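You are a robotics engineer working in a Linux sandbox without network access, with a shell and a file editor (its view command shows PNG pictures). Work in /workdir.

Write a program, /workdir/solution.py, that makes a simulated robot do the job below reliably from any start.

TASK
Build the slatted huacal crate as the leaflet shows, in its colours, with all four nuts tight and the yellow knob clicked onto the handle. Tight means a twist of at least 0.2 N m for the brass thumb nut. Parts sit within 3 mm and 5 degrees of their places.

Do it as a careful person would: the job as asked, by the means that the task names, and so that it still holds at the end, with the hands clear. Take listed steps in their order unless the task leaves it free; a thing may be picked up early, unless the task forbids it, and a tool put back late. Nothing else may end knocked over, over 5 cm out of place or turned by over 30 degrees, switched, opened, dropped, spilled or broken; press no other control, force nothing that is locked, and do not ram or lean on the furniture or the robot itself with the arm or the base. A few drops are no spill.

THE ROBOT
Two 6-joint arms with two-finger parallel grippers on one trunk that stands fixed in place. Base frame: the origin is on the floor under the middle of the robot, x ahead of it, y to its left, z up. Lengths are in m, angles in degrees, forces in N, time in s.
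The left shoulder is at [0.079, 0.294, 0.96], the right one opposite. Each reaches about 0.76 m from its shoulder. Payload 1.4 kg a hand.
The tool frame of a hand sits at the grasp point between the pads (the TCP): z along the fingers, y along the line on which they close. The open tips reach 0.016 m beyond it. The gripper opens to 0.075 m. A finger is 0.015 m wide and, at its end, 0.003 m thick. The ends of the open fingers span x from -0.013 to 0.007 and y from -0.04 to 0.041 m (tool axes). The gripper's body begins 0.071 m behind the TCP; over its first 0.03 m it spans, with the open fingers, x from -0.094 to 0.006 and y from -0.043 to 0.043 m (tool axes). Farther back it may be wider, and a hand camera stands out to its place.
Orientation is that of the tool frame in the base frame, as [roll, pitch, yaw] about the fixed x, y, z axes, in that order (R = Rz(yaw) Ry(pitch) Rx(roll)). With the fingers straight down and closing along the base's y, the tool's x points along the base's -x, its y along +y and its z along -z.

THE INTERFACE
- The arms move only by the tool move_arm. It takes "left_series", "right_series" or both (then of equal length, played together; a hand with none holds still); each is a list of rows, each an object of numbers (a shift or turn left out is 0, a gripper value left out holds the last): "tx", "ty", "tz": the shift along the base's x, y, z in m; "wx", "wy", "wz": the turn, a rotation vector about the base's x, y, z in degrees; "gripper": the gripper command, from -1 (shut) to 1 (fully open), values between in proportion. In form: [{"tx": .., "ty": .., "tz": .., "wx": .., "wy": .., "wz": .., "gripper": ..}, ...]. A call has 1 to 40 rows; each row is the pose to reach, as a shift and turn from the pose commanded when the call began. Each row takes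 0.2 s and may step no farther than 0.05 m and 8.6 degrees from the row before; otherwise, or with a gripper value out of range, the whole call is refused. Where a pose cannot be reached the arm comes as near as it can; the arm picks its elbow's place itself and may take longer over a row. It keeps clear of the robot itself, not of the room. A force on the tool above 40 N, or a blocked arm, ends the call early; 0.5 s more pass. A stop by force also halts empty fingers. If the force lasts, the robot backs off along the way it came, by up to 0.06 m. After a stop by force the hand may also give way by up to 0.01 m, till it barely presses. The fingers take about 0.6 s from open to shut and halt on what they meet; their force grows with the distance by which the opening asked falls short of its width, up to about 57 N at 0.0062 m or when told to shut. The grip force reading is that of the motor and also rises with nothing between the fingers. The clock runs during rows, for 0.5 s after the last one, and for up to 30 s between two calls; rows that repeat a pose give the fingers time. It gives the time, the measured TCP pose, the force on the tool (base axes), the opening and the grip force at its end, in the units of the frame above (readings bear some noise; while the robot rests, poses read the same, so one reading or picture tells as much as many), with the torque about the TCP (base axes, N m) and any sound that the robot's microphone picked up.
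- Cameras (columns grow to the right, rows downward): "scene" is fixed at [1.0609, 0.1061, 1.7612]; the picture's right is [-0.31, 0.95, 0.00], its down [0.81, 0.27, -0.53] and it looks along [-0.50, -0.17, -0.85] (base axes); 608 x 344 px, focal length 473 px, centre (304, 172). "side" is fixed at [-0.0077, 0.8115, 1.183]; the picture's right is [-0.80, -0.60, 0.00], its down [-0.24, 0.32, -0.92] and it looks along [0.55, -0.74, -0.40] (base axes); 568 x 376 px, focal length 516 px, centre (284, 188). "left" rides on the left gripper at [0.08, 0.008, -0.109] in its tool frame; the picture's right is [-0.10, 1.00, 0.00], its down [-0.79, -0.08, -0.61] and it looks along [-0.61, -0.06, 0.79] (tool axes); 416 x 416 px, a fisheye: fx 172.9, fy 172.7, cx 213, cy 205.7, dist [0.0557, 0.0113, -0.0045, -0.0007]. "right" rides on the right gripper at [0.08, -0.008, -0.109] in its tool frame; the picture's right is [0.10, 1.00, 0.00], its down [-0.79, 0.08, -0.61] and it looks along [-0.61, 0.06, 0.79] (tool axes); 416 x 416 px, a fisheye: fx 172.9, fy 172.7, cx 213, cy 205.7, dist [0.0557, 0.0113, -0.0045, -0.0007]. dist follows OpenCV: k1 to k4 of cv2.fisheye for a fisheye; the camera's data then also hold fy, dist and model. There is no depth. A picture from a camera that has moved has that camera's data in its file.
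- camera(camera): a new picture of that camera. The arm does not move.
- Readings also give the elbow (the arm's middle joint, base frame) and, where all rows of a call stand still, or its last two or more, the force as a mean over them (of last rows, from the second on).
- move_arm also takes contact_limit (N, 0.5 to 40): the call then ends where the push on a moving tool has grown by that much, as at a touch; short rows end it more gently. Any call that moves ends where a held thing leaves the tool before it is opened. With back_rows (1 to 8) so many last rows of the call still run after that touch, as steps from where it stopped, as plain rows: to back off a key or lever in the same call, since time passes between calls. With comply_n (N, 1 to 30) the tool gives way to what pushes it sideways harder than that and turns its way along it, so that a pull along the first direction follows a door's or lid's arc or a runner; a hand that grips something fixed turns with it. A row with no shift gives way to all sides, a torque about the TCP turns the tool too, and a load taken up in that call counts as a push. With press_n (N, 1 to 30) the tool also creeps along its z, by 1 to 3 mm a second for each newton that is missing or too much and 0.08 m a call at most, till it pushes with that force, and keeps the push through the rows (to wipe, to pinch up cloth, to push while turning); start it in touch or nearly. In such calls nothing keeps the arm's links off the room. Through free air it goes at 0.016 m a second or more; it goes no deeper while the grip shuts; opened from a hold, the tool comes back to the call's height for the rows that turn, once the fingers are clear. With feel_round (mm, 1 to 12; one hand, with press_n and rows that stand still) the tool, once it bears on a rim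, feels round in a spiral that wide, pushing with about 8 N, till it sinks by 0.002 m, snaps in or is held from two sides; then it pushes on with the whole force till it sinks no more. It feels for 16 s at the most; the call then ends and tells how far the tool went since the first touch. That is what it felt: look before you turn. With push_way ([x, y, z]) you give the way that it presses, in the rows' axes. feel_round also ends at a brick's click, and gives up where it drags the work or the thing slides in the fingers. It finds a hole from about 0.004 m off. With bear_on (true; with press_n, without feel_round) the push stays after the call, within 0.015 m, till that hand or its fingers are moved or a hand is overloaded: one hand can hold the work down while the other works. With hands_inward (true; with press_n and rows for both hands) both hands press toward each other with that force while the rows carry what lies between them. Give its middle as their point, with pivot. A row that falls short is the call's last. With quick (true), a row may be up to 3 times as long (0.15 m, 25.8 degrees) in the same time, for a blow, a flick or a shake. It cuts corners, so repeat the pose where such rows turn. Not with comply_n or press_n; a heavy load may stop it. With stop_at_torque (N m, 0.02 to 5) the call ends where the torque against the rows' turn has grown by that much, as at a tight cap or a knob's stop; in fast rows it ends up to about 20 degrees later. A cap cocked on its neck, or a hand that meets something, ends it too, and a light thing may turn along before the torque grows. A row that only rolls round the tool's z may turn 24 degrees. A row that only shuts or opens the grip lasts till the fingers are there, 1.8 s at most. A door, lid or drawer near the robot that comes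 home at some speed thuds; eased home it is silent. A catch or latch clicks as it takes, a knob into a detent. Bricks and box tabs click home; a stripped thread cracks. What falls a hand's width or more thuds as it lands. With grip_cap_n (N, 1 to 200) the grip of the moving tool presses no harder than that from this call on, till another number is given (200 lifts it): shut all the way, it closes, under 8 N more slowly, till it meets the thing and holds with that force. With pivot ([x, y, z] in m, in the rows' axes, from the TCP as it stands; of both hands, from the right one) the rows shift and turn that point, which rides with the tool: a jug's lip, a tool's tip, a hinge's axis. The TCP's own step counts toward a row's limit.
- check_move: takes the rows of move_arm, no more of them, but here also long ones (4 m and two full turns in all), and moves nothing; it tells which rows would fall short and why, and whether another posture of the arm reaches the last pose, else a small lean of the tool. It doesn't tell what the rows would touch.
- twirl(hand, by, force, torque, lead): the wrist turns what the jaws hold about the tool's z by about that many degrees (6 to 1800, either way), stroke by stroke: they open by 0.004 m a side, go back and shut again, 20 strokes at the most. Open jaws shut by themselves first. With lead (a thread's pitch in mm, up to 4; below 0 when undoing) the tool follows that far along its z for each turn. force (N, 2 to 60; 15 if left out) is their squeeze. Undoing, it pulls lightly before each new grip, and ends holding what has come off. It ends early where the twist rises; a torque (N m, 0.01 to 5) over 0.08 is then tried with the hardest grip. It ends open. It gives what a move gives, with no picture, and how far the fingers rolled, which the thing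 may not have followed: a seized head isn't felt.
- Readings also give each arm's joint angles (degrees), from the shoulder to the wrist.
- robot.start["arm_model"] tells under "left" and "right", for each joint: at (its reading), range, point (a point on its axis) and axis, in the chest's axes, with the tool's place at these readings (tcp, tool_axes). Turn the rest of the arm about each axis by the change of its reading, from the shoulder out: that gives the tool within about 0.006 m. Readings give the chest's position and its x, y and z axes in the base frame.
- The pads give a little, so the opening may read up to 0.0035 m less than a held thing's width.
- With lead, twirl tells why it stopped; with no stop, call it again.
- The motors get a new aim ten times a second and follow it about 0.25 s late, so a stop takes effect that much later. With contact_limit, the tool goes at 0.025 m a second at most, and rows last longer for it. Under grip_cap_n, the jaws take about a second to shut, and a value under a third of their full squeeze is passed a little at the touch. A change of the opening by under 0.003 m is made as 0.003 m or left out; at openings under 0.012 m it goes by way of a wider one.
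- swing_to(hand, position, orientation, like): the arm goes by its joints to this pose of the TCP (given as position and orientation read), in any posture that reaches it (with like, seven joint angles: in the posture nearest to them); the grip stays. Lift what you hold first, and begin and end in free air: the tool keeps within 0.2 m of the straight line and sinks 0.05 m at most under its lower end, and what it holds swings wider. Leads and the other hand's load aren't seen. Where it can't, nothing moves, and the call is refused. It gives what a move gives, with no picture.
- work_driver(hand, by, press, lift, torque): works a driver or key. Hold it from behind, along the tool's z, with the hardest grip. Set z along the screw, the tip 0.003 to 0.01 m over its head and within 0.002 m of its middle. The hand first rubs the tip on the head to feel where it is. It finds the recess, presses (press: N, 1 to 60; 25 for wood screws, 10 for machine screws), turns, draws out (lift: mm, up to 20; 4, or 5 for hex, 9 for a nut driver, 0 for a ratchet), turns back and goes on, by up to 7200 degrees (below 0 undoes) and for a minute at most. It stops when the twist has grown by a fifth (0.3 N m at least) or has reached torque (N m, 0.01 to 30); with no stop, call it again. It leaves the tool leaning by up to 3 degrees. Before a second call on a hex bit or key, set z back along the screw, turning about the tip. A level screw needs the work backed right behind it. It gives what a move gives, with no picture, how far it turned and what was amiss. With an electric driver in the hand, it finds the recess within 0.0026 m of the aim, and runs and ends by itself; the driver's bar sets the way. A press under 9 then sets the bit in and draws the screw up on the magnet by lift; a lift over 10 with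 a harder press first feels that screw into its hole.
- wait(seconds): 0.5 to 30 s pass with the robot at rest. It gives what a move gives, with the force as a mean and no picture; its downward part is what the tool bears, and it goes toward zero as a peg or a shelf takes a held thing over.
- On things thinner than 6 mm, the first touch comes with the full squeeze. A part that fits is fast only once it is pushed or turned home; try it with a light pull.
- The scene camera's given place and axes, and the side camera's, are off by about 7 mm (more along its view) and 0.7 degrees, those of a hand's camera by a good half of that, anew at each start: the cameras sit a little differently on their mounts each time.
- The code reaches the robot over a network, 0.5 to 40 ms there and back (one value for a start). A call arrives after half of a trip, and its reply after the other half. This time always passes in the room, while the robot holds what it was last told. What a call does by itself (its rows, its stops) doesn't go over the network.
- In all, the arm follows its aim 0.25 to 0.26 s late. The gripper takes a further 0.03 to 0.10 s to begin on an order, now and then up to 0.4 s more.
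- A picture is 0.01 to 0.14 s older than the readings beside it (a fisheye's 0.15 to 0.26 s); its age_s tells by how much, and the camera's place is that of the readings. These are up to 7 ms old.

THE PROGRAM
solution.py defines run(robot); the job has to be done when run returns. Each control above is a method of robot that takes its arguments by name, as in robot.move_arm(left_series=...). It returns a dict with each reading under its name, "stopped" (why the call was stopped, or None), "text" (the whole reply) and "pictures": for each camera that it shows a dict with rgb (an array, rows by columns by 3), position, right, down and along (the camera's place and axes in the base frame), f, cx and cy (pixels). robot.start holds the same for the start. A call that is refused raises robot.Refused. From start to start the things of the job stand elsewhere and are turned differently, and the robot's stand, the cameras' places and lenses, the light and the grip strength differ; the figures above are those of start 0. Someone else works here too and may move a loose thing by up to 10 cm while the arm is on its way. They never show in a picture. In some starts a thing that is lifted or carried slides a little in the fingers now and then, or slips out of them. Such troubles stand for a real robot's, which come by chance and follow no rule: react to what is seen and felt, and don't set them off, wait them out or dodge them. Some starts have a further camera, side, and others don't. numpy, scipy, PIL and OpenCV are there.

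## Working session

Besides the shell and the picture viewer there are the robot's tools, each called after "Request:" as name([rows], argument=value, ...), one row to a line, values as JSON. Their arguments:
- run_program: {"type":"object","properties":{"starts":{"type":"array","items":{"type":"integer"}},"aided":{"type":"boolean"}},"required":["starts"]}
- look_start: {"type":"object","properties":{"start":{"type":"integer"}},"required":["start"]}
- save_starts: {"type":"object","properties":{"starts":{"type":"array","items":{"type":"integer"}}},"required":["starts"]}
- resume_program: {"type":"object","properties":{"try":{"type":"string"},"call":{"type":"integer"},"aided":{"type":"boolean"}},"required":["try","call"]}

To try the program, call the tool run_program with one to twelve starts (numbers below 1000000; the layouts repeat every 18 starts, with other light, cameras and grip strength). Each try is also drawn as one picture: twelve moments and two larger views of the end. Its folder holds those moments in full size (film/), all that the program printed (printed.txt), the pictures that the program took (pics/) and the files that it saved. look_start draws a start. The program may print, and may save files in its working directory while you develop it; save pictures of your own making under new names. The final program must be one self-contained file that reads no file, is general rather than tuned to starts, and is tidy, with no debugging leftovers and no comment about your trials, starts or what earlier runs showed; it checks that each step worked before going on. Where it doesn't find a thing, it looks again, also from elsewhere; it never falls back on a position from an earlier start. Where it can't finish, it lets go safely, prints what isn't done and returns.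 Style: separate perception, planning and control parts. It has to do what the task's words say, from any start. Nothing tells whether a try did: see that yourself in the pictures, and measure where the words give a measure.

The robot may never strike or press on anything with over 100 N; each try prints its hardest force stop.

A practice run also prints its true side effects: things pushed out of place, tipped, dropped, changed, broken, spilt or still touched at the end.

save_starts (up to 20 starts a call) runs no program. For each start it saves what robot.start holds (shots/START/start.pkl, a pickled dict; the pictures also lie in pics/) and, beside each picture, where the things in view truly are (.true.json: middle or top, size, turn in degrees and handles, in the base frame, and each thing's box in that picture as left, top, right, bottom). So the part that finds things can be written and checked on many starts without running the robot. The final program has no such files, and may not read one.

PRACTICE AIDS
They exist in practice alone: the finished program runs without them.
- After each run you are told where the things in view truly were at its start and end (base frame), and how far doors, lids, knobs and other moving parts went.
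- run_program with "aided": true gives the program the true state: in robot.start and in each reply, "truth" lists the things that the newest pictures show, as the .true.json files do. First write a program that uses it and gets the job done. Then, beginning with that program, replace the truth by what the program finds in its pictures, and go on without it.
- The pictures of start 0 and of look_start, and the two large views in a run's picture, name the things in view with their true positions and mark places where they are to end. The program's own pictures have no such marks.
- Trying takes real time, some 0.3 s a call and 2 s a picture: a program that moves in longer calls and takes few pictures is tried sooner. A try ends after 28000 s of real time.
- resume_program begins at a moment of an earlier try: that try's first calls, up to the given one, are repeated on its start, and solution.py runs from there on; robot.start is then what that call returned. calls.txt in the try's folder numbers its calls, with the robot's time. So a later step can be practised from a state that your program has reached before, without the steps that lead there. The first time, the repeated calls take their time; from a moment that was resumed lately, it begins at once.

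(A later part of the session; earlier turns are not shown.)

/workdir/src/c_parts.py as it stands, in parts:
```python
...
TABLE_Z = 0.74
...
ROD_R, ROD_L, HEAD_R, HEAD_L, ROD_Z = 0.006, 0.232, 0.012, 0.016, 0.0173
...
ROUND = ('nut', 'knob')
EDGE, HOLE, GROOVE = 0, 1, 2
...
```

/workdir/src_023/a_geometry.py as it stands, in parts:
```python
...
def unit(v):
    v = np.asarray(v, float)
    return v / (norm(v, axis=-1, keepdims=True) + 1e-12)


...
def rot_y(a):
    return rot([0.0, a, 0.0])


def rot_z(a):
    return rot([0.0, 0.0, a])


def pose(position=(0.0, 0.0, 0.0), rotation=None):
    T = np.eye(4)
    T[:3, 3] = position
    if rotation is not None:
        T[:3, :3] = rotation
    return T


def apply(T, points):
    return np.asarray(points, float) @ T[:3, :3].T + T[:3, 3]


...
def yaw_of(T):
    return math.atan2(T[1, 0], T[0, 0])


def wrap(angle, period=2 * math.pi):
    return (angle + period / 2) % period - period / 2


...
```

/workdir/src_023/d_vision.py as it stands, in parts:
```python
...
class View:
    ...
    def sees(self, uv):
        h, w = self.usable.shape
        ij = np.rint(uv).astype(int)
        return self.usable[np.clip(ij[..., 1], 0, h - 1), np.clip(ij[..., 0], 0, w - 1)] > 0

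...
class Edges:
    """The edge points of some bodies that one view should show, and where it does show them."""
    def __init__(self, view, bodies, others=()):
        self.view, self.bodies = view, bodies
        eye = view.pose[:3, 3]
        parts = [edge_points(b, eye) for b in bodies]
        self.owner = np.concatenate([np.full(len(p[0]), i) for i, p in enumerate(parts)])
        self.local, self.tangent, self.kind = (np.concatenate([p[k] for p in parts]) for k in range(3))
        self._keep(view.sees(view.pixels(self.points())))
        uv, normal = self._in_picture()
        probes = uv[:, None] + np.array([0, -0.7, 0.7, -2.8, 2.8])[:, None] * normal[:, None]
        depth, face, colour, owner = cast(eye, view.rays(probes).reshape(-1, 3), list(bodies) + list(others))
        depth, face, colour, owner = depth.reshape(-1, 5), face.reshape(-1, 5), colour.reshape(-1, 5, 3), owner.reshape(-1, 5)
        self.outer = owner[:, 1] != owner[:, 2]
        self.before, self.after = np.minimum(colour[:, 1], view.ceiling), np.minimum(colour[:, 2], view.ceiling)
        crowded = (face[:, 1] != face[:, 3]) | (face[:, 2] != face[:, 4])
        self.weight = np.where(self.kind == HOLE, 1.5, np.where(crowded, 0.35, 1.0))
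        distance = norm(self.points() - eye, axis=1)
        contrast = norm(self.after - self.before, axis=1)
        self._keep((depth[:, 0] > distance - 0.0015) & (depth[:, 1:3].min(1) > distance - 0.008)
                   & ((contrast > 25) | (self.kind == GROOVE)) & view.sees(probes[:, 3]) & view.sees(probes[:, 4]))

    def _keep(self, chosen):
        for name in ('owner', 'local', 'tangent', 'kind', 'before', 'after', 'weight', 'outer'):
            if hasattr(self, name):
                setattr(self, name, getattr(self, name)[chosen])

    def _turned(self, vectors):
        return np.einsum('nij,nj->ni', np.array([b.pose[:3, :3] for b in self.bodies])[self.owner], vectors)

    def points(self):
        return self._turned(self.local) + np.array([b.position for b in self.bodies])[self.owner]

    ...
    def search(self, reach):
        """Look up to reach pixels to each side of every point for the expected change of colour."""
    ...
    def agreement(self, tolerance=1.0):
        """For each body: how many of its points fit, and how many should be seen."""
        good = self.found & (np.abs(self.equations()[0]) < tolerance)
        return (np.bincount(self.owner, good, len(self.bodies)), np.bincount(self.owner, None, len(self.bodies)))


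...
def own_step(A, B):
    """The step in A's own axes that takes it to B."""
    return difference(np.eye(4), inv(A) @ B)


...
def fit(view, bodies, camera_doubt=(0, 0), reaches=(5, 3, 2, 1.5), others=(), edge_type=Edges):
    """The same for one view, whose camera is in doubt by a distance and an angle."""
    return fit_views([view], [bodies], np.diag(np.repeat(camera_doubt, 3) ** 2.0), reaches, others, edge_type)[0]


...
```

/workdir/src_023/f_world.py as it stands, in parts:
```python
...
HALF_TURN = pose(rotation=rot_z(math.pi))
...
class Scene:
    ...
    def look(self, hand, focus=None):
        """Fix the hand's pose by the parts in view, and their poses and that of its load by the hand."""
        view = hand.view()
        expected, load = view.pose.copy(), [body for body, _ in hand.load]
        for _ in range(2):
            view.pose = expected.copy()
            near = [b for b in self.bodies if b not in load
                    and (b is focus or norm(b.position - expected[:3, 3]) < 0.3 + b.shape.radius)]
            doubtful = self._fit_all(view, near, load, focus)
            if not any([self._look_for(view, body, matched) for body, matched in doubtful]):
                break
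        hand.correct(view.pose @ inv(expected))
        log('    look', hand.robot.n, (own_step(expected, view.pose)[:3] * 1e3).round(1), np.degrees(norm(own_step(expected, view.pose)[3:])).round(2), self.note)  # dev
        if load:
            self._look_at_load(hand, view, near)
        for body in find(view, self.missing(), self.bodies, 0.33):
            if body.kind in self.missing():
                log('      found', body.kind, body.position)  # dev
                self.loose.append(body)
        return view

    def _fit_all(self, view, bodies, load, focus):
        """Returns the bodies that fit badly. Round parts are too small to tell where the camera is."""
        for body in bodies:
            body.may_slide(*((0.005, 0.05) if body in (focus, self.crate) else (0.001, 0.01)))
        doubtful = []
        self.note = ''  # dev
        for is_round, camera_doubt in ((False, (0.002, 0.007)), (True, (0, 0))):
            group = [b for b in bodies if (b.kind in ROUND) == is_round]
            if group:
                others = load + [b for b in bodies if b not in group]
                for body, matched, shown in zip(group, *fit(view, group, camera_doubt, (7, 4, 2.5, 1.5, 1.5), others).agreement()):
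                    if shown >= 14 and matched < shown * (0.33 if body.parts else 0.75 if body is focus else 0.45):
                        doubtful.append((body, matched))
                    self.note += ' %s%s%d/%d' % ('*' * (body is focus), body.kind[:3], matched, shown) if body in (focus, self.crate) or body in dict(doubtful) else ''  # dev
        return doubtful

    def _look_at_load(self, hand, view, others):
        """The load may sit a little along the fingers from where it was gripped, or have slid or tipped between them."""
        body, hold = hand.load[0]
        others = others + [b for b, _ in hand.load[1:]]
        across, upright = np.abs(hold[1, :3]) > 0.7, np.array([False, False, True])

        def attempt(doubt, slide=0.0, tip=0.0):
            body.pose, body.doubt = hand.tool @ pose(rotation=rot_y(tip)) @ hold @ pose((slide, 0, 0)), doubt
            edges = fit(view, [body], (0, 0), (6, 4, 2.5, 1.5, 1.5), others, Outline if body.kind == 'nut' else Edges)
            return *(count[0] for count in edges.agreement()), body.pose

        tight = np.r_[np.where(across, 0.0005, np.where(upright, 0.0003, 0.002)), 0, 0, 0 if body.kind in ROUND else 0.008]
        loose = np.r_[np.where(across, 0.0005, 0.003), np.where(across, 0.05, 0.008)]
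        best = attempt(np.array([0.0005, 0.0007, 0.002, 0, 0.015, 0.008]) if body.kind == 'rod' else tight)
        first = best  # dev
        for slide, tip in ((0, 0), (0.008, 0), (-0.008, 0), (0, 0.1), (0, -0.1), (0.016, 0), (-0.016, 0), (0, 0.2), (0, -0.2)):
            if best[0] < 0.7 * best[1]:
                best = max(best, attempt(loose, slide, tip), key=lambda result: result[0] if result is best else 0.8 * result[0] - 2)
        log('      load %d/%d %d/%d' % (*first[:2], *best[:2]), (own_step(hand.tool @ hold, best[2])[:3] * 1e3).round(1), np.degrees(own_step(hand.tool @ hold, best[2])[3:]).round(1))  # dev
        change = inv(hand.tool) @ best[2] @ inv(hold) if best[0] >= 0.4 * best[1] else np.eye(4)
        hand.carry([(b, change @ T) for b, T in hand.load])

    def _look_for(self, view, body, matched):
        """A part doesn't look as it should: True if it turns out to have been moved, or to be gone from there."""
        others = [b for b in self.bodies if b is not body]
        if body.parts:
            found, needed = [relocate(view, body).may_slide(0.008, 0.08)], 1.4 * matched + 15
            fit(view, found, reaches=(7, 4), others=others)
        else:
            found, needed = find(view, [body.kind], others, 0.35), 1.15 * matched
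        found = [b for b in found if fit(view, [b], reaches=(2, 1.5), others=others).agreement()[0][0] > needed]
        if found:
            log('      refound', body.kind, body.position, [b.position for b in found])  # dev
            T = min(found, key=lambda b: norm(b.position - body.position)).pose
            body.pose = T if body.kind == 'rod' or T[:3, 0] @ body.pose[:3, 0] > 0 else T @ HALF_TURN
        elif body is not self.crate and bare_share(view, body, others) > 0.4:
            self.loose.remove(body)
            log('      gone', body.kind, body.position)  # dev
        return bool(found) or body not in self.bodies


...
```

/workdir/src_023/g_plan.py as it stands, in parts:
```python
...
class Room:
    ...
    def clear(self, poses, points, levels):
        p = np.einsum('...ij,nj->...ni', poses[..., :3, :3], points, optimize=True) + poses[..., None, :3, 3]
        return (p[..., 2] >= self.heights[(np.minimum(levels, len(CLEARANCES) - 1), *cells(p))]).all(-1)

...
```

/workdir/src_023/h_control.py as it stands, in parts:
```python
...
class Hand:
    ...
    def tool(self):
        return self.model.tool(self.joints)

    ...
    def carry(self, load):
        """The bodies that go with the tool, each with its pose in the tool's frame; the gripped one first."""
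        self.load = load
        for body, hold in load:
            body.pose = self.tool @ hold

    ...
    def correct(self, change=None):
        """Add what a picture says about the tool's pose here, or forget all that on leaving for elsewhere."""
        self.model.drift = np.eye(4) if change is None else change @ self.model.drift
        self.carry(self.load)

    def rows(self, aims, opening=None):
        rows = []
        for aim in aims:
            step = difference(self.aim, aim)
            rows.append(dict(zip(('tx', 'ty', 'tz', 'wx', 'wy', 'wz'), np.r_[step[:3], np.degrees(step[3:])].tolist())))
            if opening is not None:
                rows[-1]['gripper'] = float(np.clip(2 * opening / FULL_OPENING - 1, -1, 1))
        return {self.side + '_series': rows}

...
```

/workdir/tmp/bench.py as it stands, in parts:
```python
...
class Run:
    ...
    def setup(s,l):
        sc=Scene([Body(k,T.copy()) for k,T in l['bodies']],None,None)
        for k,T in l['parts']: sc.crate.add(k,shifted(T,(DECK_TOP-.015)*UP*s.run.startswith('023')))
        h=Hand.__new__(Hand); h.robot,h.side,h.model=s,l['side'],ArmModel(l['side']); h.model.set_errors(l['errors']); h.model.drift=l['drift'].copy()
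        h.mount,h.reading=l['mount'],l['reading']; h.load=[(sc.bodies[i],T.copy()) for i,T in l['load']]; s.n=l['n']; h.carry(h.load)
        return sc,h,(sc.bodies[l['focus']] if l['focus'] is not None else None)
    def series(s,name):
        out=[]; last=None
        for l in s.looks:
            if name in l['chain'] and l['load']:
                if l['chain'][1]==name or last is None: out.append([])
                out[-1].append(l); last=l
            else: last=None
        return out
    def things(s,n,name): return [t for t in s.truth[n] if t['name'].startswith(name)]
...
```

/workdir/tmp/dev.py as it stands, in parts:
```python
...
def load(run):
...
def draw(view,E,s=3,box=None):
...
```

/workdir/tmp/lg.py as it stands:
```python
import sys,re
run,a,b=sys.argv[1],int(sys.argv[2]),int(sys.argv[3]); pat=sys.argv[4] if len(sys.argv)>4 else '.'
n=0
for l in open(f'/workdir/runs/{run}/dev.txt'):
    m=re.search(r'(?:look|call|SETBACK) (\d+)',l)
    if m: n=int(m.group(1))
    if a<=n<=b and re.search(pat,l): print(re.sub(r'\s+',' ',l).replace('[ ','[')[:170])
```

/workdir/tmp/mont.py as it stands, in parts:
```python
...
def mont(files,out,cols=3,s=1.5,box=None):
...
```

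```bash
cd /workdir; cat tmp/bench.py; cat tmp/v4.py; cat tmp/replay.py; cat tmp/mock.py
```

```text
exec(open('/workdir/tmp/dev.py').read())
def log(*a): pass
class Run:
    def __init__(s,run):
        s.run=run; s.looks=pickle.load(open(f'/workdir/bench/{run}/looks.pkl','rb')); s.pics={}; s.truth={}
        f=open(f'/workdir/runs/{run}/log.pkl','rb')
        while True:
            try: n,name,kw,r=pickle.load(f)
            except EOFError: break
            if name=='camera': s.pics[n]=r['pictures']; s.truth[n]=r.get('truth')
    def camera(s,camera):
        p=dict(s.pics[s.n][camera]); p['rgb']=cv2.imdecode(p['png'],1); return {'pictures':{camera:p}}
    def at(s,n): return next(l for l in s.looks if l['n']==n)
    def setup(s,l):
        sc=Scene([Body(k,T.copy()) for k,T in l['bodies']],None,None)
        for k,T in l['parts']: sc.crate.add(k,shifted(T,(DECK_TOP-.015)*UP*s.run.startswith('023')))
        h=Hand.__new__(Hand); h.robot,h.side,h.model=s,l['side'],ArmModel(l['side']); h.model.set_errors(l['errors']); h.model.drift=l['drift'].copy()
        h.mount,h.reading=l['mount'],l['reading']; h.load=[(sc.bodies[i],T.copy()) for i,T in l['load']]; s.n=l['n']; h.carry(h.load)
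        return sc,h,(sc.bodies[l['focus']] if l['focus'] is not None else None)
    def series(s,name):
        out=[]; last=None
        for l in s.looks:
            if name in l['chain'] and l['load']:
                if l['chain'][1]==name or last is None: out.append([])
                out[-1].append(l); last=l
            else: last=None
        return out
    def things(s,n,name): return [t for t in s.truth[n] if t['name'].startswith(name)]
STARTS=(2,3,5,7,10,12,13,16,17)
exec(open('/workdir/tmp/bench.py').read())
s=float(sys.argv[1]); box=np.array([int(x) for x in sys.argv[2].split(',')]); ims=[]
for a in sys.argv[4:]:
    st,n=a.split('@'); R=Run(st if '_' in st else f'023_start{st}'); l=R.at(int(n)); sc,h,focus=R.setup(l); v=h.view()
    load_=[b for b,_ in h.load]; v.pose=l['after'][0]@h.mount; sc.crate.pose=l['after'][1]; h.model.drift=l['after'][0]@inv(h.tool)@h.model.drift; h.carry(h.load)
    E=Edges(v,[sc.crate]+load_); E.search(1.5); im=draw(v,E,s,box); cv2.putText(im,a,(3,14),0,.5,(0,255,255),1); ims.append(im)
    print(a,[(t['name'],t['centre'],t['yaw'],t['tilt']) for t in R.truth[int(n)] or [] if t['name'].split()[0] in('wooden','huacal')], load_ and (apply(load_[0].pose,(0,0,ROD_Z)),sc.crate.position))
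mont(ims,'/workdir/tmp/a.png',int(sys.argv[3]),1)
"""replay a run with its own solution.py; record the state before each look"""
import os,sys,pickle,time
os.environ.setdefault('OPENBLAS_NUM_THREADS','1')
import cv2, numpy as np
run=sys.argv[1]; d=f'/workdir/bench/{run}'; os.makedirs(d,exist_ok=True); os.chdir(d)
f=open(f'/workdir/runs/{run}/log.pkl','rb')
class End(BaseException): pass
def nxt():
    try: n,name,kw,r=pickle.load(f)
    except EOFError: raise End()
    for p in r.get('pictures',{}).values(): p['rgb']=cv2.imdecode(p.pop('png'),1)
    return name,r
class Robot:
    class Refused(Exception): pass
    def __init__(s): s.start=nxt()[1]; s.n=0
    def __getattr__(s,name):
        def call(**kw):
            k,r=nxt(); s.n+=1
            if k!=name: print('diverged',s.n,k,name); raise End()
            return r
        return call
G={'__name__':'sol'}; exec(compile(open(f'/workdir/runs/{run}/solution.py').read(),'sol','exec'),G)
G['Rec']=lambda r:r; G['dump_state']=lambda *a:None
out=[]; look=G['Scene'].look
def rec(self,hand,focus=None):
    B=self.bodies; fr=sys._getframe(1); chain=[]
    while fr and len(chain)<6: chain.append(fr.f_code.co_name); fr=fr.f_back
    out.append(dict(n=hand.robot.n+1,side=hand.side,focus=B.index(focus) if focus in B else None,errors=hand.model.errors.copy(),drift=hand.model.drift.copy(),mount=hand.mount,
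        reading={k:v for k,v in hand.reading.items() if k not in('pictures','text','truth')},load=[(B.index(b),T.copy()) for b,T in hand.load],bodies=[(b.kind,b.pose.copy()) for b in B],parts=list(self.crate.parts),chain=chain))
    v=look(self,hand,focus); out[-1].update(after=(hand.tool,self.crate.pose.copy(),[b.pose.copy() for b,_ in hand.load])); return v
G['Scene'].look=rec
try: G['run'](Robot())
except End: pass
pickle.dump(out,open('looks.pkl','wb')); print(run,len(out),out[-1]['n'],time.process_time())
exec(open('/workdir/tmp/dev.py').read())
LOG=[]; import re
def log(*a):
    if not str(a[0]).startswith('    '): LOG.append(a)
class MH(Hand):
    force=torque=np.zeros(3)
    def __init__(s,side):
        s.side=side; s.model=ArmModel(side); s.load=[]; s.lag=np.zeros(6); s.reading={'time_s':0,'stopped':None,'text':''}; s.w=0; s.aim=None; s.robot=type("R",(),dict(camera=lambda s,**k:0,n=0))(); s.mount=pose((.08,0,-.109))
        s.reading[side+'_force']=np.zeros(3)
    def _read_pose(s): return s.aim
    opening=property(lambda s:s.w)
    def _send(s,aims,opening=None,**kw):
        for a in aims:
            if s.model.chain.margin(s.model.chain.inverse(a))<-.02: LOG.append(('LIMIT',s.side,np.degrees(s.model.chain.inverse(a)).round())); break
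        s.aim=aims[-1]; s.reading['time_s']+=len(aims)*.2+.5; s.carry(s.load)
        if opening is not None: s.w=opening or (getattr(s,'next_w',0) if 'grip_cap_n' in kw else 0)
        s.reading['stopped']='torque' if 'stop_at_torque' in kw else None
        return True
class MW(Worker):
    def pick(s,hand,body,g): hand.next_w=GRASPS[body.kind].widths[g]-.002; super().pick(hand,body,g)
    def pull_floor(s,hand,*a): hand.next_w=.006; super().pull_floor(hand,*a)
    def stroke(s,hand,*a): hand.next_w=.025; return super().stroke(hand,*a)
    def hold_crate(s,hand,*a): hand.next_w=.032; return super().hold_crate(hand,*a)
    def click_on(s,hand,*a): s.other(hand).next_w=.022; return super().click_on(hand,*a)
    def move_crate(s,hand,*a): hand.next_w=.011; return super().move_crate(hand,*a)
press_together=lambda *a:True
Scene.look=lambda s,h,f=None:None
def mock_job(sc,H):
    J=Job(H,sc); J.worker=MW(H,sc); return J
def scene_of(s):
    d=pickle.load(open('/workdir/tmp/scenes.pkl','rb'))[s]; H=[MH('left'),MH('right')]
    for h,e in zip(H,d['errors']): h.model.set_errors(e); h.aim=h._nominal(mirrored(h,*PARK))
    return Scene([Body(k,T) for k,T in d['bodies']],d['table'],d['other']),H
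def brief(a):
    if a[0]=='pick': return '%s:%s(%d,%d)'%(a[1][0],a[2],a[5]*1e3,a[6])
    if a[0]=='put': return '>%.2f,%.2f'%tuple(a[3][:2])
    if a[0]=='pull': return 'PULL%s%d'%(a[1][0],np.linalg.norm(a[3])*100)
    if a[0]=='drag': return 'DRAG%s-%s%d'%(a[1][0],a[2],np.linalg.norm(a[4])*100)
    if a[0]=='crate': return 'CRATE%s%.2f'%(a[1][0],a[2][1])
    if a[0]=='thread': return '#'
    if a[0] in('nut','run down','tighten','hold','rod','knob'): return a[0].upper()[:4].strip()+a[1][0]+(str(a[3]) if a[0]=='nut' else '')
    return ' '.join(map(str,a))
if __name__=='__main__':
    exec(open('/workdir/tmp/lay.py').read().split("if __name__")[0].split('\n',1)[1]); ims=[]
    for s in map(int,sys.argv[1:]):
        sc,H=scene_of(s); J=mock_job(sc,H); LOG.clear(); t=time.time(); ims.append(plan_img(sc.bodies)); shown=False
        try:
            for k in range(80):
                if not J.step(): break
                if sc.crate.parts and not shown: ims.append(plan_img(sc.bodies)); shown=True
        except Setback as e: LOG.append(('SETBACK',e))
        if not shown: ims.append(plan_img(sc.bodies))
        ims.append(plan_img(sc.bodies))
        print(s,'cpu %.0f robot %.0f'%(time.time()-t,sum(h.reading['time_s'] for h in H)),re.sub(r'[lr]:(short|red|white|green|blue)\S+ #','#',' '.join(map(brief,LOG))).replace('# ','#').replace('l:nut(0,18) NUTl','N'))
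    mont(ims,'/workdir/tmp/a.png',3,.8)
```

```bash
cd /workdir; for s in 2 3 5 7 10 12 13 16 17; do echo "== $s"; grep -E "SETBACK|lost" runs/023_start$s/dev.txt | cut -c1-110; done; python3 tmp/lg.py 023_start16 545 640 'pick|thread|SETB|lost|found|gone|put|width' | head -30; ls runs/023_start16 | head -30; head -c 1500 runs/023_start16/calls.txt
```

```text
== 2
SETBACK 588 a slat would not go on the posts
SETBACK 1302 the nut part is not where it was
SETBACK 1651 the right arm was stopped: stopped in row 7 (right hand): the arm was blocked; the commanded pose
SETBACK 1656 there is no free way
SETBACK 1661 the floor part is not where it was
SETBACK 1767 the rod sticks in the eyes
SETBACK 1823 the rod sticks in the eyes
SETBACK 1885 the rod sticks in the eyes
SETBACK 1945 the rod sticks in the eyes
== 3
SETBACK 673 a slat would not go on the posts
SETBACK 750 a slat would not go on the posts
SETBACK 810 a slat would not go on the posts
SETBACK 1578 the rod sticks in the eyes
SETBACK 1599 the floor part is not where it was
SETBACK 1761 the rod would not go in
SETBACK 1768 the floor part is not where it was
SETBACK 1787 the floor part is not where it was
SETBACK 1795 the floor part is not where it was
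== 5
SETBACK 528 the floor part is not where it was
SETBACK 1534 the rod's head is not where it should be
SETBACK 1549 the rod's head is not where it should be
SETBACK 1586 the rod's head is not where it should be
SETBACK 1600 the rod's head is not where it should be
SETBACK 1640 the knob did not click
SETBACK 1699 the knob did not click
SETBACK 1743 the knob did not click
SETBACK 1781 the knob did not click
== 7
SETBACK 291 the red part is not where it was
SETBACK 661 a slat would not go on the posts
SETBACK 1670 the rod would not go in
SETBACK 1688 the left arm was stopped: stopped in row 2 (left hand): the force on the tool passed its limit at
SETBACK 1727 the floor part is not where it was
SETBACK 1816 the right arm was stopped: stopped in row 11 (right hand): the force on the tool passed its limit
SETBACK 1905 the right arm was stopped: stopped in row 7 (right hand): the force on the tool passed its limit 
SETBACK 2005 the right arm was stopped: stopped in row 11 (right hand): the force on the tool passed its limit
SETBACK 2103 the right arm was stopped: stopped in row 6 (right hand): the force on the tool passed its limit 
== 10
SETBACK 1034 no nut part is within reach
SETBACK 1035 no nut part is within reach
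SETBACK 1036 no nut part is within reach
SETBACK 1037 no nut part is within reach
SETBACK 1037 no nut part is within reach
SETBACK 1037 no nut part is within reach
SETBACK 1037 no nut part is within reach
SETBACK 1037 no nut part is within reach
SETBACK 1037 no nut part is within reach
== 12
SETBACK 510 the floor part is not where it was
SETBACK 704 a slat would not go on the posts
SETBACK 1228 a pose is out of reach
SETBACK 1500 the right arm was stopped: stopped in row 17 (right hand): the held thing left the tool; the comm
  lost rod
SETBACK 1683 the rod would not go in
SETBACK 1691 the floor part is not where it was
SETBACK 1707 the floor part is not where it was
SETBACK 1853 the right arm was stopped: stopped in row 4 (right hand): the held thing left the tool; the comma
  lost rod
SETBACK 1878 the rod part is not where it was
== 13
SETBACK 225 the red part is not where it was
SETBACK 1046 there is no nut part to be had
SETBACK 1090 there is no nut part to be had
SETBACK 1134 there is no nut part to be had
SETBACK 1178 there is no nut part to be had
SETBACK 1222 there is no nut part to be had
SETBACK 1266 there is no nut part to be had
SETBACK 1310 there is no nut part to be had
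SETBACK 1354 there is no nut part to be had
== 16
SETBACK 192 the short part is not where it was
SETBACK 546 a slat would not go on the posts
SETBACK 570 the left arm was stopped: stopped in row 4 (left hand): the held thing left the tool; the commande
  lost white
SETBACK 674 a slat would not go on the posts
SETBACK 761 a slat would not go on the posts
SETBACK 851 a slat would not go on the posts
SETBACK 956 a slat would not go on the posts
SETBACK 1047 a slat would not go on the posts
SETBACK 1136 a slat would not go on the posts
== 17
SETBACK 53 the nut part is not where it was
SETBACK 543 a slat would not go on the posts
SETBACK 643 a slat would not go on the posts
SETBACK 740 a slat would not go on the posts
SETBACK 832 a slat would not go on the posts
SETBACK 833 there is no room to put a part down
SETBACK 834 there is no room to put a part down
SETBACK 835 there is no room to put a part down
SETBACK 836 there is no room to put a part down
SETBACK 546 a slat would not go on the posts 
put left white [0.52 0.06 0.74] -90.0 
pick left white [0.522 0.061 0.74 ] grasp -0.005 18.0 True t 777.4 
 width 0.0211 0.022 
thread left white [0. -0.062 0.057] t 789.5 
SETBACK 570 the left arm was stopped: stopped in row 4 (left hand): the held thing left the tool; the commanded pose is now the measured one 
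 lost white 
 found white [0.5174 0.0632 0.74 ] 
pick left white [0.517 0.063 0.74 ] grasp 0.005 18.0 True t 811.3 
 width 0.0211 0.022 
thread left white [0. -0.062 0.057] t 825.5 
calls.txt
dev.txt
film
film.png
log.pkl
pics
printed.txt
solution.py
state_1048.pkl
state_1056.pkl
state_1136.pkl
state_117.pkl
state_138.pkl
state_155.pkl
state_170.pkl
state_187.pkl
state_193.pkl
state_226.pkl
state_258.pkl
state_28.pkl
state_308.pkl
state_338.pkl
state_372.pkl
state_405.pkl
state_444.pkl
state_51.pkl
state_547.pkl
state_556.pkl
state_572.pkl
state_675.pkl
1 3.9 s move_arm
2 3.9 s camera
3 6.2 s move_arm
4 6.3 s camera
5 8.2 s move_arm
6 8.2 s camera
7 10.2 s move_arm
8 10.2 s camera
9 12.6 s move_arm
10 12.6 s camera
11 14.6 s move_arm
12 14.6 s camera
13 17.2 s move_arm
14 17.2 s camera
15 19.9 s move_arm
16 20.0 s camera
17 22.3 s move_arm
18 22.3 s camera
19 24.3 s move_arm
20 24.3 s camera
21 26.3 s move_arm
22 26.3 s camera
23 28.7 s move_arm
24 28.7 s camera
25 30.6 s move_arm
26 30.7 s camera
27 33.2 s move_arm
28 33.3 s camera
29 48.9 s move_arm
30 50.6 s move_arm
31 50.7 s camera
32 51.9 s move_arm
33 51.9 s camera
34 53.0 s move_arm
35 54.3 s move_arm
36 55.2 s move_arm
37 56.2 s move_arm
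38 57.6 s move_arm
39 58.5 s move_arm
40 59.9 s move_arm
41 61.0 s move_arm
42 65.7 s move_arm
43 69.0 s move_arm
44 69.0 s camera
45 70.8 s move_arm
46 71.7 s move_arm
47 72.7 s move_arm
48 74.0 s move_arm
49 74.9 s move_arm
50 76.3 s move_arm
51 76.3 s camera
52 79.2 s move_arm
53 83.8 s move_arm
54 87.5 s move_arm
55 87.6 s camera
56 88.8 s move_arm
57 89.7 s move_arm
58 89.8 s camera
59 91.2 s move_arm
60 92.1 s move_arm
61 93.0 s move_arm
62 94.0 s move_arm
63 94.9 s move_arm
64 96.2 s move_arm
65 97.4 s move_arm
66 102.0 s move_arm
67 103.7 s move_arm
68 103.7 s camera
69 105.3 s move_arm
70 106.3 s move_arm
71 107.6 s move_arm
72 109.0 s move_arm
73 110.3 s move_arm
74 110.3 s camera
75 115.8 s move_arm
76 120.5 s move_arm
77 120.5 s camera
78 121.7 s move_arm
79 122.6 s move_arm
80 122.7 s camera
81 123.7 s move_arm
82 125.0
```

```bash
cd /workdir; grep -A22 "^knob" runs/022_start9/dev.txt | tail -16 | cut -c1-150;  grep -E "press|eased" runs/022_start9/dev.txt runs/023_start5/dev.txt | cut -c1-170 | head -40
```

```text
    look 872 [0.  0.6 0.1] 0.13  *flo281/589
      load 6/10 6/10 [-0.  0. -0.] [ 0. -0.  0.]
    over [-0.7 -1.   4.4]
    look 874 [-0.  -0.2 -0. ] 0.03  *flo290/589
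      load 6/10 6/10 [ 0.  0. -0.] [-0.  0. -0.]
    over [-0.5 -0.4  0.7]
    peck [0. 0.] [-1.5  0.8 -4.9] [0.4 4.3 1.6]
    look 878 [ 0.1  0.4 -0. ] 0.04  *flo305/590
      load 10/10 10/10 [0. 0. 0.] [0. 0. 0.]
      seen [-1.1  1.3 -4.4]
    press 0.0 [0. 0. 0. 0. 0. 0.] [0. 0. 0. 0. 0. 0.] [-0.6 -8.   0.   0.   0.   0. ] [0.6 8.  0.  0.  0.  0. ] [-0.1  7.2  3.3] [-3.1 -9.4  6.8] None
    press 1.9 [ 0.3 -0.7 -0.4 -1.  -0.6 -1.2] [-0.1 -0.7  0.1  1.  -0.1  0.4] [ -1.  -16.5  -0.3  -0.8  -0.5  -1. ] [ 1.2 15.4  0.1  0.8 -0.1  0.3] [-
    press 3.7 [ 0.2 -1.1 -0.2 -1.1 -0.8 -1.4] [ 0.  -1.1  0.3  1.9 -0.1  0.7] [ -1.5 -25.4  -0.5  -1.7  -1.1  -2.1] [ 1.8 22.5  0.3  2.4 -0.1  0.9] [-
    press 5.0 [-0.3 -1.4  0.1 -1.5 -0.4 -1.3] [ 0.2 -1.5  0.5  2.  -0.1  0.9] [ -2.4 -34.5  -0.4  -3.   -1.4  -3.2] [ 2.7 29.3  0.7  4.  -0.2  1.5] [-
    press 7.1 [-0.1 -1.9  0.  -1.7 -0.9 -1.6] [ 0.  -1.9  0.5  2.  -0.2  1. ] [ -3.1 -44.   -0.3  -4.3  -2.1  -4.5] [ 3.3 35.8  1.1  5.6 -0.3  2.3] [-
    press 8.9 [-1.5 -2.1  0.5 -1.8 -1.  -1.8] [-0.6 -2.2  0.4  1.9 -0.3  1.3] [ -4.9 -53.7   0.   -5.7  -2.9  -5.9] [ 3.5 42.   1.5  7.1 -0.5  3.3] [-
runs/022_start9/dev.txt:    press 0.0 [0. 0. 0. 0. 0. 0.] [0. 0. 0. 0. 0. 0.] [-0.6 -8.   0.   0.   0.   0. ] [0.6 8.  0.  0.  0.  0. ] [-0.1  7.2  3.3] [-3.1 -9.4  6.8] 
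runs/022_start9/dev.txt:    press 1.9 [ 0.3 -0.7 -0.4 -1.  -0.6 -1.2] [-0.1 -0.7  0.1  1.  -0.1  0.4] [ -1.  -16.5  -0.3  -0.8  -0.5  -1. ] [ 1.2 15.4  0.1  0.8 -0.1  0.3
runs/022_start9/dev.txt:    press 3.7 [ 0.2 -1.1 -0.2 -1.1 -0.8 -1.4] [ 0.  -1.1  0.3  1.9 -0.1  0.7] [ -1.5 -25.4  -0.5  -1.7  -1.1  -2.1] [ 1.8 22.5  0.3  2.4 -0.1  0.9
runs/022_start9/dev.txt:    press 5.0 [-0.3 -1.4  0.1 -1.5 -0.4 -1.3] [ 0.2 -1.5  0.5  2.  -0.1  0.9] [ -2.4 -34.5  -0.4  -3.   -1.4  -3.2] [ 2.7 29.3  0.7  4.  -0.2  1.5
runs/022_start9/dev.txt:    press 7.1 [-0.1 -1.9  0.  -1.7 -0.9 -1.6] [ 0.  -1.9  0.5  2.  -0.2  1. ] [ -3.1 -44.   -0.3  -4.3  -2.1  -4.5] [ 3.3 35.8  1.1  5.6 -0.3  2.3
runs/022_start9/dev.txt:    press 8.9 [-1.5 -2.1  0.5 -1.8 -1.  -1.8] [-0.6 -2.2  0.4  1.9 -0.3  1.3] [ -4.9 -53.7   0.   -5.7  -2.9  -5.9] [ 3.5 42.   1.5  7.1 -0.5  3.3
runs/022_start9/dev.txt:    press 13.6 [-2.1 -2.4  2.2 -1.7 -0.4 -1.5] [-0.8 -2.5  0.5  1.7 -0.5  1.4] [ -7.2 -63.6   1.8  -7.   -3.3  -7.2] [ 3.5 48.   1.9  8.5 -0.9  4.
runs/022_start9/dev.txt:    press 15.5 [-6.5 -1.8  2.2 -1.2  0.6 -1.5] [-2.  -2.2  0.8  1.6 -0.4  1.6] [-13.  -73.    3.6  -8.   -2.8  -8.3] [ 2.6 54.2  2.5  9.8 -1.3  5.
runs/023_start5/dev.txt:    press 0.0 [-0.3  3.6  1.5] [-1.1 -4.8  2.7] None None
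runs/023_start5/dev.txt:    press 4.9 [-1.2  9.3  3.2] [-1.3 -8.   4.1] None None
runs/023_start5/dev.txt:    press 6.4 [-3.2 11.9  5.6] [ -0.8 -10.6   8.1] None None
runs/023_start5/dev.txt:    press 7.7 [-4.2 16.   6.1] [ -1.6 -12.1   7.8] None None
runs/023_start5/dev.txt:    press 9.4 [-4.  18.8  7.2] [ -1.6 -13.2   9.6] None None
runs/023_start5/dev.txt:    press 12.8 [-4.1 23.5  8.6] [ -2.7 -15.6  10.9] None None
runs/023_start5/dev.txt:    press 14.0 [-4.7 27.9  9. ] [ -3.5 -17.7  12.8] None None
runs/023_start5/dev.txt:    press 15.5 [-4.6 31.1 10.8] [ -2.4 -21.6  15.5] None None
runs/023_start5/dev.txt:    press 17.3 [-0.3  2.3  0. ] [ 1.4 -1.2  0.2] stopped in row 3 (left hand): the force on the tool passed its limit at 42 N (the readings are fr
runs/023_start5/dev.txt:    eased 3.3 [-0.2  0.5  0.2] [-0.5 -3.7  3.4]
runs/023_start5/dev.txt:    press 0.0 [0.2 4.2 0.9] [-1.7 -5.5  3.3] None None
runs/023_start5/dev.txt:    press 1.3 [-0.6  7.3  3.2] [-2.1 -7.7  6.1] None None
runs/023_start5/dev.txt:    press 2.6 [-2.9 12.7  6.1] [-1.4 -9.9  6.8] None None
runs/023_start5/dev.txt:    press 4.0 [-2.9 16.3  7.3] [ -1.7 -12.3   9.5] None None
runs/023_start5/dev.txt:    press 5.3 [-3.6 18.4  8.4] [ -2.9 -13.5   9.5] None None
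runs/023_start5/dev.txt:    press 6.9 [-4.3 20.2  7.9] [ -3.3 -16.2  12.2] None None
runs/023_start5/dev.txt:    press 10.1 [-5.6 24.9 11.6] [ -3.6 -17.7  11.9] None None
runs/023_start5/dev.txt:    press 11.7 [-4.7 27.  10.9] [ -2.5 -20.1  12.8] None None
runs/023_start5/dev.txt:    press 13.3 [-4.1 31.2 12.2] [ -4.7 -22.7  15.8] None None
runs/023_start5/dev.txt:    press 14.9 [-3.7 34.1 13. ] [ -2.6 -23.8  18. ] None None
runs/023_start5/dev.txt:    eased -3.1 [ 0.9  0.  -0.8] [-0.2 -0.2  2.4]
runs/023_start5/dev.txt:    press 0.0 [0.7 2.9 1.1] [-0.7 -6.3  3.4] None None
runs/023_start5/dev.txt:    press 3.8 [-1.7  6.6  3.2] [-1.9 -8.4  5.6] None None
runs/023_start5/dev.txt:    press 5.2 [-1.3 10.7  5.2] [ -2.1 -10.1   7.8] None None
runs/023_start5/dev.txt:    press 6.4 [-2.4 13.4  6.5] [ -3.1 -13.5   7.8] None None
runs/023_start5/dev.txt:    press 7.2 [-3.1 17.5  8.3] [ -2.3 -13.   10.9] None None
runs/023_start5/dev.txt:    press 8.7 [-5.3 23.  10.6] [ -3.1 -15.8  11.6] None None
runs/023_start5/dev.txt:    press 9.6 [-6.  27.4 12.5] [ -4.  -17.3  13.8] None None
runs/023_start5/dev.txt:    press 10.9 [-5.3 28.2 13.9] [ -4.1 -19.6  12.5] None None
runs/023_start5/dev.txt:    press 12.2 [-4.4 33.1 15.5] [ -4.6 -22.9  15.8] None None
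runs/023_start5/dev.txt:    eased -3.2 [ 0.7  0.  -0.2] [ 0.4 -1.9  2. ]
runs/023_start5/dev.txt:    press 0.0 [0.2 4.3 0.6] [-1.8 -6.3  4.3] None None
```

```bash
cd /workdir; python3 - <<'E'
import re
def sub(f,a,b,n=1):
    s=open(f).read(); assert s.count(a)>=1,(f,a); open(f,'w').write(s.replace(a,b,n))
sub('src/d_vision.py','''        distance = norm(self.points() - eye, axis=1)
        contrast = norm(self.after - self.before, axis=1)
        self._keep((depth[:, 0] > distance - 0.0015) & (depth[:, 1:3].min(1) > distance - 0.008)
                   & ((contrast > 25) | (self.kind == GROOVE)) & view.sees(probes[:, 3]) & view.sees(probes[:, 4]))
''','''        sight = self.points() - eye
        slant = np.maximum(norm(np.cross(unit(sight), self._turned(self.tangent)), axis=1, keepdims=True), 0.2)
        hidden = ((norm(sight, axis=1, keepdims=True) - depth[:, :3]) * slant > (0.0015, 0.008, 0.008)).any(1)
        plain = (norm(self.after - self.before, axis=1) > 25) | (self.kind == GROOVE)
        self._keep(plain & ~hidden & view.sees(probes[:, 3]) & view.sees(probes[:, 4]))
''')
sub('src/f_world.py','''        view = hand.view()
        expected, load''','''        hand.forget_tilt()
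        view = hand.view()
        expected, load''')
sub('src/f_world.py','(False, (0.002, 0.007))','(False, (0.002, 0.003))')
sub('src/h_control.py','''    def rows(self, aims''','''    def forget_tilt(self):
        """A picture tells the tool's place far better than its tilt, so only the place is handed on to the next one."""
        place = self.tool[:3, 3]
        self.correct()
        self.correct(pose(place - self.tool[:3, 3]))

    def rows(self, aims''')
s=open('src/f_world.py').read()
a=s.index('    def _look_at_load'); b=s.index('    def _look_for')
s=s[:a]+'''    def _look_at_load(self, hand, view, others):
        """The load may sit a little along the fingers from where it was gripped, or have slid or tipped between them."""
        body, hold = hand.load[0]
        others = others + [b for b, _ in hand.load[1:]]
        across, upright = np.abs(hold[1, :3]) > 0.7, np.array([False, False, True])

        def attempt(doubt, slide=0.0, tip=0.0):
            body.pose, body.doubt = hand.tool @ pose(rotation=rot_y(tip)) @ hold @ pose((slide, 0, 0)), doubt
            edges = fit(view, [body], (0, 0), (6, 4, 2.5, 1.5, 1.5), others, Outline if body.kind == 'nut' else Edges)
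            matched, shown = edges.agreement()
            return matched[0] / (shown[0] + 2), body.pose, matched[0], shown[0]

        tight = np.r_[np.where(across, 0.0005, np.where(upright, 0.0003, 0.002)), 0, 0, 0 if body.kind in ROUND else 0.008]
        loose = np.r_[np.where(across, 0.0005, 0.003), np.where(across & (body.kind != 'knob'), 0.05, 0.008)]
        best = first = attempt(np.array([0.0005, 0.0007, 0.002, 0, 0.015, 0.008]) if body.kind == 'rod' else tight)
        if first[0] < 0.6:
            tips = {'rod': (0.04, 0.08, 0.13), 'knob': ()}.get(body.kind, (0.1, 0.2))
            guesses = [(0, 0)] + [(slide, 0) for slide in (0.008, 0.016)] + [(0, tip) for tip in tips]
            slipped = max((attempt(loose, way * slide, way * tip) for slide, tip in guesses for way in (1, -1)), key=lambda result: result[0])
            best = slipped if slipped[0] > max(0.65, first[0] + 0.2) else first
        log('      load %d/%d %d/%d' % (*first[2:], *best[2:]), (own_step(hand.tool @ hold, best[1])[:3] * 1e3).round(1), np.degrees(own_step(hand.tool @ hold, best[1])[3:]).round(1))  # dev
        change = inv(hand.tool) @ best[1] @ inv(hold) if best[0] > 0.35 else np.eye(4)
        hand.carry([(b, change @ T) for b, T in hand.load])

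'''+s[b:]
open('src/f_world.py','w').write(s)
E
cat > tmp/b3.py <<'E'
exec(open('/workdir/tmp/bench.py').read())
out=[]
def log(*a):
    if 'load' in str(a[0]): out.append(' '.join(map(str,a)).strip())
for st in map(int,sys.argv[1:]):
    R=Run(f'023_start{st}'); ser=R.series('insert_rod')[0]; hold=None
    ls=[l for l in R.looks if 'insert_rod' in l['chain'] and l['load']]
    for l in ls[:11]:
        sc,h,focus=R.setup(l)
        if hold is not None: h.carry([(h.load[0][0],hold)])
        out.clear(); sc.look(h,focus); hold=h.hold; rod=h.load[0][0]
        tip=apply(inv(sc.crate.pose)@rod.pose,(ROD_L/2,0,ROD_Z)); mid=apply(inv(sc.crate.pose)@rod.pose,(0,0,ROD_Z))
        tr=R.things(l['n'],'wooden'); tc=R.things(l['n'],'huacal'); e=''
        if tr and tc:
            tr,tc=tr[0],tc[0]; C=pose((*tc['centre'][:2],TABLE_Z),rot_z(np.radians(tc['yaw'])))
            if C[:3,0]@sc.crate.pose[:3,0]<0: C=C@HALF_TURN
            e='miderr %s tilt true %.1f mine %.1f yaw err %.1f'%(((mid-apply(inv(C),tr['centre']))*1e3).round(1),tr['tilt'],np.degrees(np.arcsin(rod.pose[2,0])),np.degrees(wrap(yaw_of(rod.pose)-yaw_of(sc.crate.pose)-np.radians(tr['yaw']-90-tc['yaw']),math.pi)))
        print(st,l['n'],out[0],e)
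E
python3 tmp/b3.py 2 3 5 7 12 2>&1 | tr -s ' ' | cut -c1-170
```

```text
2 1635 load 77/85 77/85 [-0. 0.1 1.1] [-0. -0.2 -0. ] miderr [3.5 9.2 1. ] tilt true 90.0 mine 1.3 yaw err -4.4
2 1638 load 16/63 16/63 [ 0. -0.2 -0.3] [-0. 0.2 -0.1] miderr [ 4.9 5.1 -0.4] tilt true 101.0 mine -10.5 yaw err 47.7
2 1643 load 21/62 21/62 [-0. -0.2 0. ] [-0. 0.1 -0.1] miderr [ 6.2 5. -0.4] tilt true 103.0 mine -11.7 yaw err 48.1
2 1645 load 8/64 8/64 [ 0. 0. -0.2] [ 0. -0.1 -0. ] miderr [ 5.4 4.9 -11.7] tilt true 105.0 mine -20.3 yaw err 51.9
2 1647 load 22/68 22/68 [ 0. 0.3 -0.4] [ 0. -0.2 0.1] miderr [ 11.5 -13.9 -26.5] tilt true 106.0 mine -28.7 yaw err 54.8
2 1649 load 22/37 22/37 [-0. 0.4 -0.5] [ 0. -0.5 0.1] miderr [ 30.7 -26.6 -34.4] tilt true 109.0 mine -35.1 yaw err 64.0
2 1680 load 18/60 18/60 [-0. -0.3 -0.2] [ 0. -0.1 -0.1] miderr [ 7.6 -0.4 -32.2] tilt true 83.0 mine -9.5 yaw err -25.7
2 1683 load 18/73 18/73 [ 0. 0.2 -0.3] [-0. -0.1 0. ] miderr [ -8.3 -2.4 -36. ] tilt true 91.0 mine -17.7 yaw err 7.2
2 1686 load 13/67 13/67 [-0. 0.1 -0.2] [-0. -0.1 -0. ] miderr [ -4.9 1.6 -36.1] tilt true 91.0 mine -17.1 yaw err 5.4
2 1689 load 10/71 10/71 [ 0. -0. -0.3] [-0. -0.1 0. ] miderr [-11.5 -0.4 -38.3] tilt true 91.0 mine -17.1 yaw err 5.0
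2 1692 load 13/63 13/63 [ 0. 0. -0.3] [-0. -0.1 0. ] miderr [ -9.7 -0.8 -37.4] tilt true 91.0 mine -16.8 yaw err 5.3
3 1547 load 73/76 73/76 [-0.1 0.8 0.5] [-0. -0.1 0.3] miderr [2.9 3.4 1.7] tilt true 90.0 mine -0.0 yaw err 0.5
3 1550 load 64/73 64/73 [-0. -0.1 -0.1] [-0. 0.1 -0. ] miderr [2.8 1.7 1.3] tilt true 90.0 mine -0.2 yaw err 2.4
3 1553 load 74/78 74/78 [ 0. 0. -0.1] [-0. 0. -0.] miderr [2.7 2.3 1.4] tilt true 90.0 mine 0.1 yaw err 0.4
3 1556 load 70/73 70/73 [-0. -0. -0.1] [-0. 0.1 0. ] miderr [1.6 2.7 1.2] tilt true 90.0 mine 0.3 yaw err -0.9
3 1559 load 74/74 74/74 [-0. -0. -0.3] [-0. 0.1 -0. ] miderr [1.2 1.3 0.6] tilt true 90.0 mine 0.3 yaw err -0.7
3 1563 load 69/72 69/72 [-0. -0.1 0.2] [-0. -0.1 -0. ] miderr [1.8 0.9 0.5] tilt true 90.0 mine 0.2 yaw err -0.7
3 1565 load 49/53 49/53 [-0. -0. 0.1] [ 0. -0.1 0. ] miderr [1.5 2.1 1. ] tilt true 89.0 mine 0.5 yaw err -4.0
3 1567 load 40/45 40/45 [-0.1 0.1 0.2] [-0. -0.1 -0.1] miderr [2.4 0.5 0.3] tilt true 90.0 mine 0.5 yaw err -1.9
3 1569 load 39/47 39/47 [-0. -0.2 -0.3] [0. 0.1 0. ] miderr [3.8 0.6 0.2] tilt true 90.0 mine 0.4 yaw err -1.6
3 1572 load 46/48 46/48 [-0. 0.1 -0.4] [ 0. 0.1 -0. ] miderr [ 3.8 -0.1 -0.1] tilt true 90.0 mine 0.4 yaw err -1.8
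3 1576 load 43/52 43/52 [-0. -0. 0.1] [ 0. -0.1 -0.1] miderr [3.6 0.3 0.2] tilt true 90.0 mine -0.0 yaw err 1.0
5 1444 load 44/48 44/48 [ 0. -0.2 0.2] [0. 0.2 0.1] miderr [ 6.9 1. -2.2] tilt true 90.0 mine 0.9 yaw err -0.8
5 1447 load 43/52 43/52 [-0. 0.2 -0. ] [-0. -0. -0.2] miderr [ 3.1 2.7 -0.9] tilt true 90.0 mine 0.4 yaw err 1.3
5 1450 load 41/52 41/52 [-0. 0.1 0. ] [-0. -0. -0.1] miderr [ 3. 3.9 -1.1] tilt true 91.0 mine 0.2 yaw err 2.7
5 1453 load 44/54 44/54 [ 0. -0. -0.2] [ 0. -0. 0.] miderr [ 2.6 2.9 -0.3] tilt true 91.0 mine 0.3 yaw err 2.6
5 1455 load 41/52 41/52 [-0. 0. 0.3] [0. 0.1 0. ] miderr [ 1.5 3.5 -0.2] tilt true 91.0 mine 0.3 yaw err 2.9
5 1460 load 49/60 49/60 [-0. 0.2 0.9] [ 0. -0.5 0.2] miderr [ 0.2 1.6 -2. ] tilt true 90.0 mine -0.1 yaw err 1.7
5 1462 load 39/45 39/45 [-0. 0.2 0.3] [-0. -0.2 0. ] miderr [ 2.6 2.1 -0.8] tilt true 90.0 mine 0.0 yaw err 0.9
5 1464 load 34/38 34/38 [0. 0.1 0.3] [-0. -0.1 0. ] miderr [2.6 1.9 0. ] tilt true 90.0 mine 0.1 yaw err 1.4
5 1466 load 31/38 31/38 [-0. -0.2 -0.3] [ 0. 0.1 -0.1] miderr [ 4.4 0.9 -0.8] tilt true 91.0 mine -0.5 yaw err 3.6
5 1469 load 30/36 30/36 [-0. -0.2 -0.2] [ 0. 0.2 -0. ] miderr [ 4.5 1. -1.1] tilt true 90.0 mine 0.2 yaw err -0.1
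5 1472 load 27/34 27/34 [-0. -0.2 -0.4] [0. 0.1 0. ] miderr [ 4.3 1.4 -1. ] tilt true 89.0 mine 0.7 yaw err -4.4
7 1525 load 71/74 71/74 [-0. 0.7 0.9] [-0. -0.2 0.3] miderr [ 1.8 0.3 -0.4] tilt true 89.0 mine 1.1 yaw err -6.7
7 1528 load 68/77 68/77 [-0. -0. 0.1] [ 0. -0.1 0. ] miderr [ 1.1 -0.7 -0.7] tilt true 90.0 mine 0.8 yaw err -2.2
7 1531 load 20/60 20/60 [ 0. -0. -0.1] [0. 0.1 0. ] miderr [ 1.1 -1.3 -1.3] tilt true 101.0 mine -10.2 yaw err 52.6
7 1534 load 28/61 28/61 [-0. -0. -0.2] [-0. 0.1 -0. ] miderr [ 0.5 -4.6 -0.7] tilt true 99.0 mine -8.5 yaw err 49.4
7 1537 load 29/62 29/62 [-0. -0. -0.1] [ 0. 0. -0.] miderr [ 3.1 -5.5 -0.6] tilt true 99.0 mine -8.3 yaw err 48.0
7 1540 load 33/62 33/62 [-0. 0.1 -0.3] [0. 0.2 0. ] miderr [ 8.1 -10.9 0. ] tilt true 99.0 mine -8.7 yaw err 51.9
7 1545 load 22/69 22/69 [0.1 0.2 0.3] [-0. -0.3 0.2] miderr [ 6. -10.7 -2.1] tilt true 100.0 mine -11.1 yaw err 57.3
7 1550 load 24/73 24/73 [0.1 0.5 0.1] [-0. -0.4 0.1] miderr [ 7.5 -12.8 -7.4] tilt true 97.0 mine -11.0 yaw err 46.5
7 1555 load 15/70 15/70 [ 0. 0.2 -0.2] [-0. -0.1 0.2] miderr [ 4.9 -10.4 -11.4] tilt true 95.0 mine -11.0 yaw err 36.7
7 1560 load 13/55 13/55 [ 0. -0.2 -0.3] [-0. -0. 0.] miderr [ 4.6 -10.1 -16.2] tilt true 93.0 mine -11.3 yaw err 23.4
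7 1565 load 18/69 18/69 [ 0. 0.3 -0.2] [-0. -0.1 0.1] miderr [ 4.8 -10.3 -21.5] tilt true 90.0 mine -11.1 yaw err 1.1
12 1453 load 84/88 84/88 [-0. 0.1 1. ] [-0. -0. 0.] miderr [ 1.8 -1.5 2.4] tilt true 90.0 mine 0.4 yaw err 1.1
12 1456 load 80/88 80/88 [-0. -0.1 -0. ] [ 0. -0. -0.] miderr [1.9 1. 2.2] tilt true 90.0 mine 0.3 yaw err 0.0
12 1459 load 76/89 76/89 [-0. -0. -0.1] [ 0. -0. 0.] miderr [ 0.1 -0.7 2.8] tilt true 90.0 mine 0.2 yaw err 1.6
12 1462 load 17/64 17/64 [ 0. -0. -0.1] [-0. 0.1 -0.1] miderr [ 1.1 -1.6 1.4] tilt true 101.0 mine -10.8 yaw err 44.3
12 1465 load 23/66 23/66 [-0. 0.1 -0. ] [0. 0.1 0. ] miderr [2.8 0.6 1.3] tilt true 102.0 mine -11.1 yaw err 43.1
12 1467 load 22/67 22/67 [ 0. 0.1 -0.2] [-0. 0.2 -0. ] miderr [4.1 0.9 1.5] tilt true 102.0 mine -11.1 yaw err 43.0
12 1472 load 18/66 18/66 [ 0. -0. -0.] [-0. 0.1 -0. ] miderr [3.2 0.2 0.7] tilt true 103.0 mine -12.1 yaw err 46.8
12 1477 load 16/65 16/65 [-0. 0.1 0. ] [ 0. 0.1 -0. ] miderr [ 3.2 -1.5 1.1] tilt true 103.0 mine -12.0 yaw err 46.8
12 1482 load 11/65 11/65 [-0. 0. 0.] [ 0. 0.1 -0.1] miderr [ 1.6 -1.4 0.8] tilt true 103.0 mine -12.8 yaw err 48.5
12 1487 load 10/64 10/64 [-0. 0. 0.1] [-0. 0.1 -0. ] miderr [ 1.8 -2.2 1.1] tilt true 103.0 mine -12.7 yaw err 49.0
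12 1491 load 13/65 13/65 [-0. 0. 0.1] [ 0. 0.1 -0. ] miderr [ 1.9 -0.8 0.9] tilt true 103.0 mine -12.2 yaw err 47.2
```

```bash
cd /workdir; cat > tmp/b4.py <<'E'
exec(open('/workdir/tmp/bench.py').read())
ims=[]
for st,n in ((2,1638),(7,1531),(12,1462)):
    R=Run(f'023_start{st}'); hold=None
    for l in [l for l in R.looks if 'insert_rod' in l['chain'] and l['load'] and l['n']<=n]:
        sc,h,focus=R.setup(l)
        if hold is not None: h.carry([(h.load[0][0],hold)])
        v=sc.look(h,focus); hold=h.hold
    E=Edges(v,[h.load[0][0]],[sc.crate]); E.search(1.5); ims.append(draw(v,E,3,(130,90,300,300)))
mont(ims,'/workdir/tmp/a.png',3,1)
E
python3 tmp/b4.py
```

```text
(no output)
```

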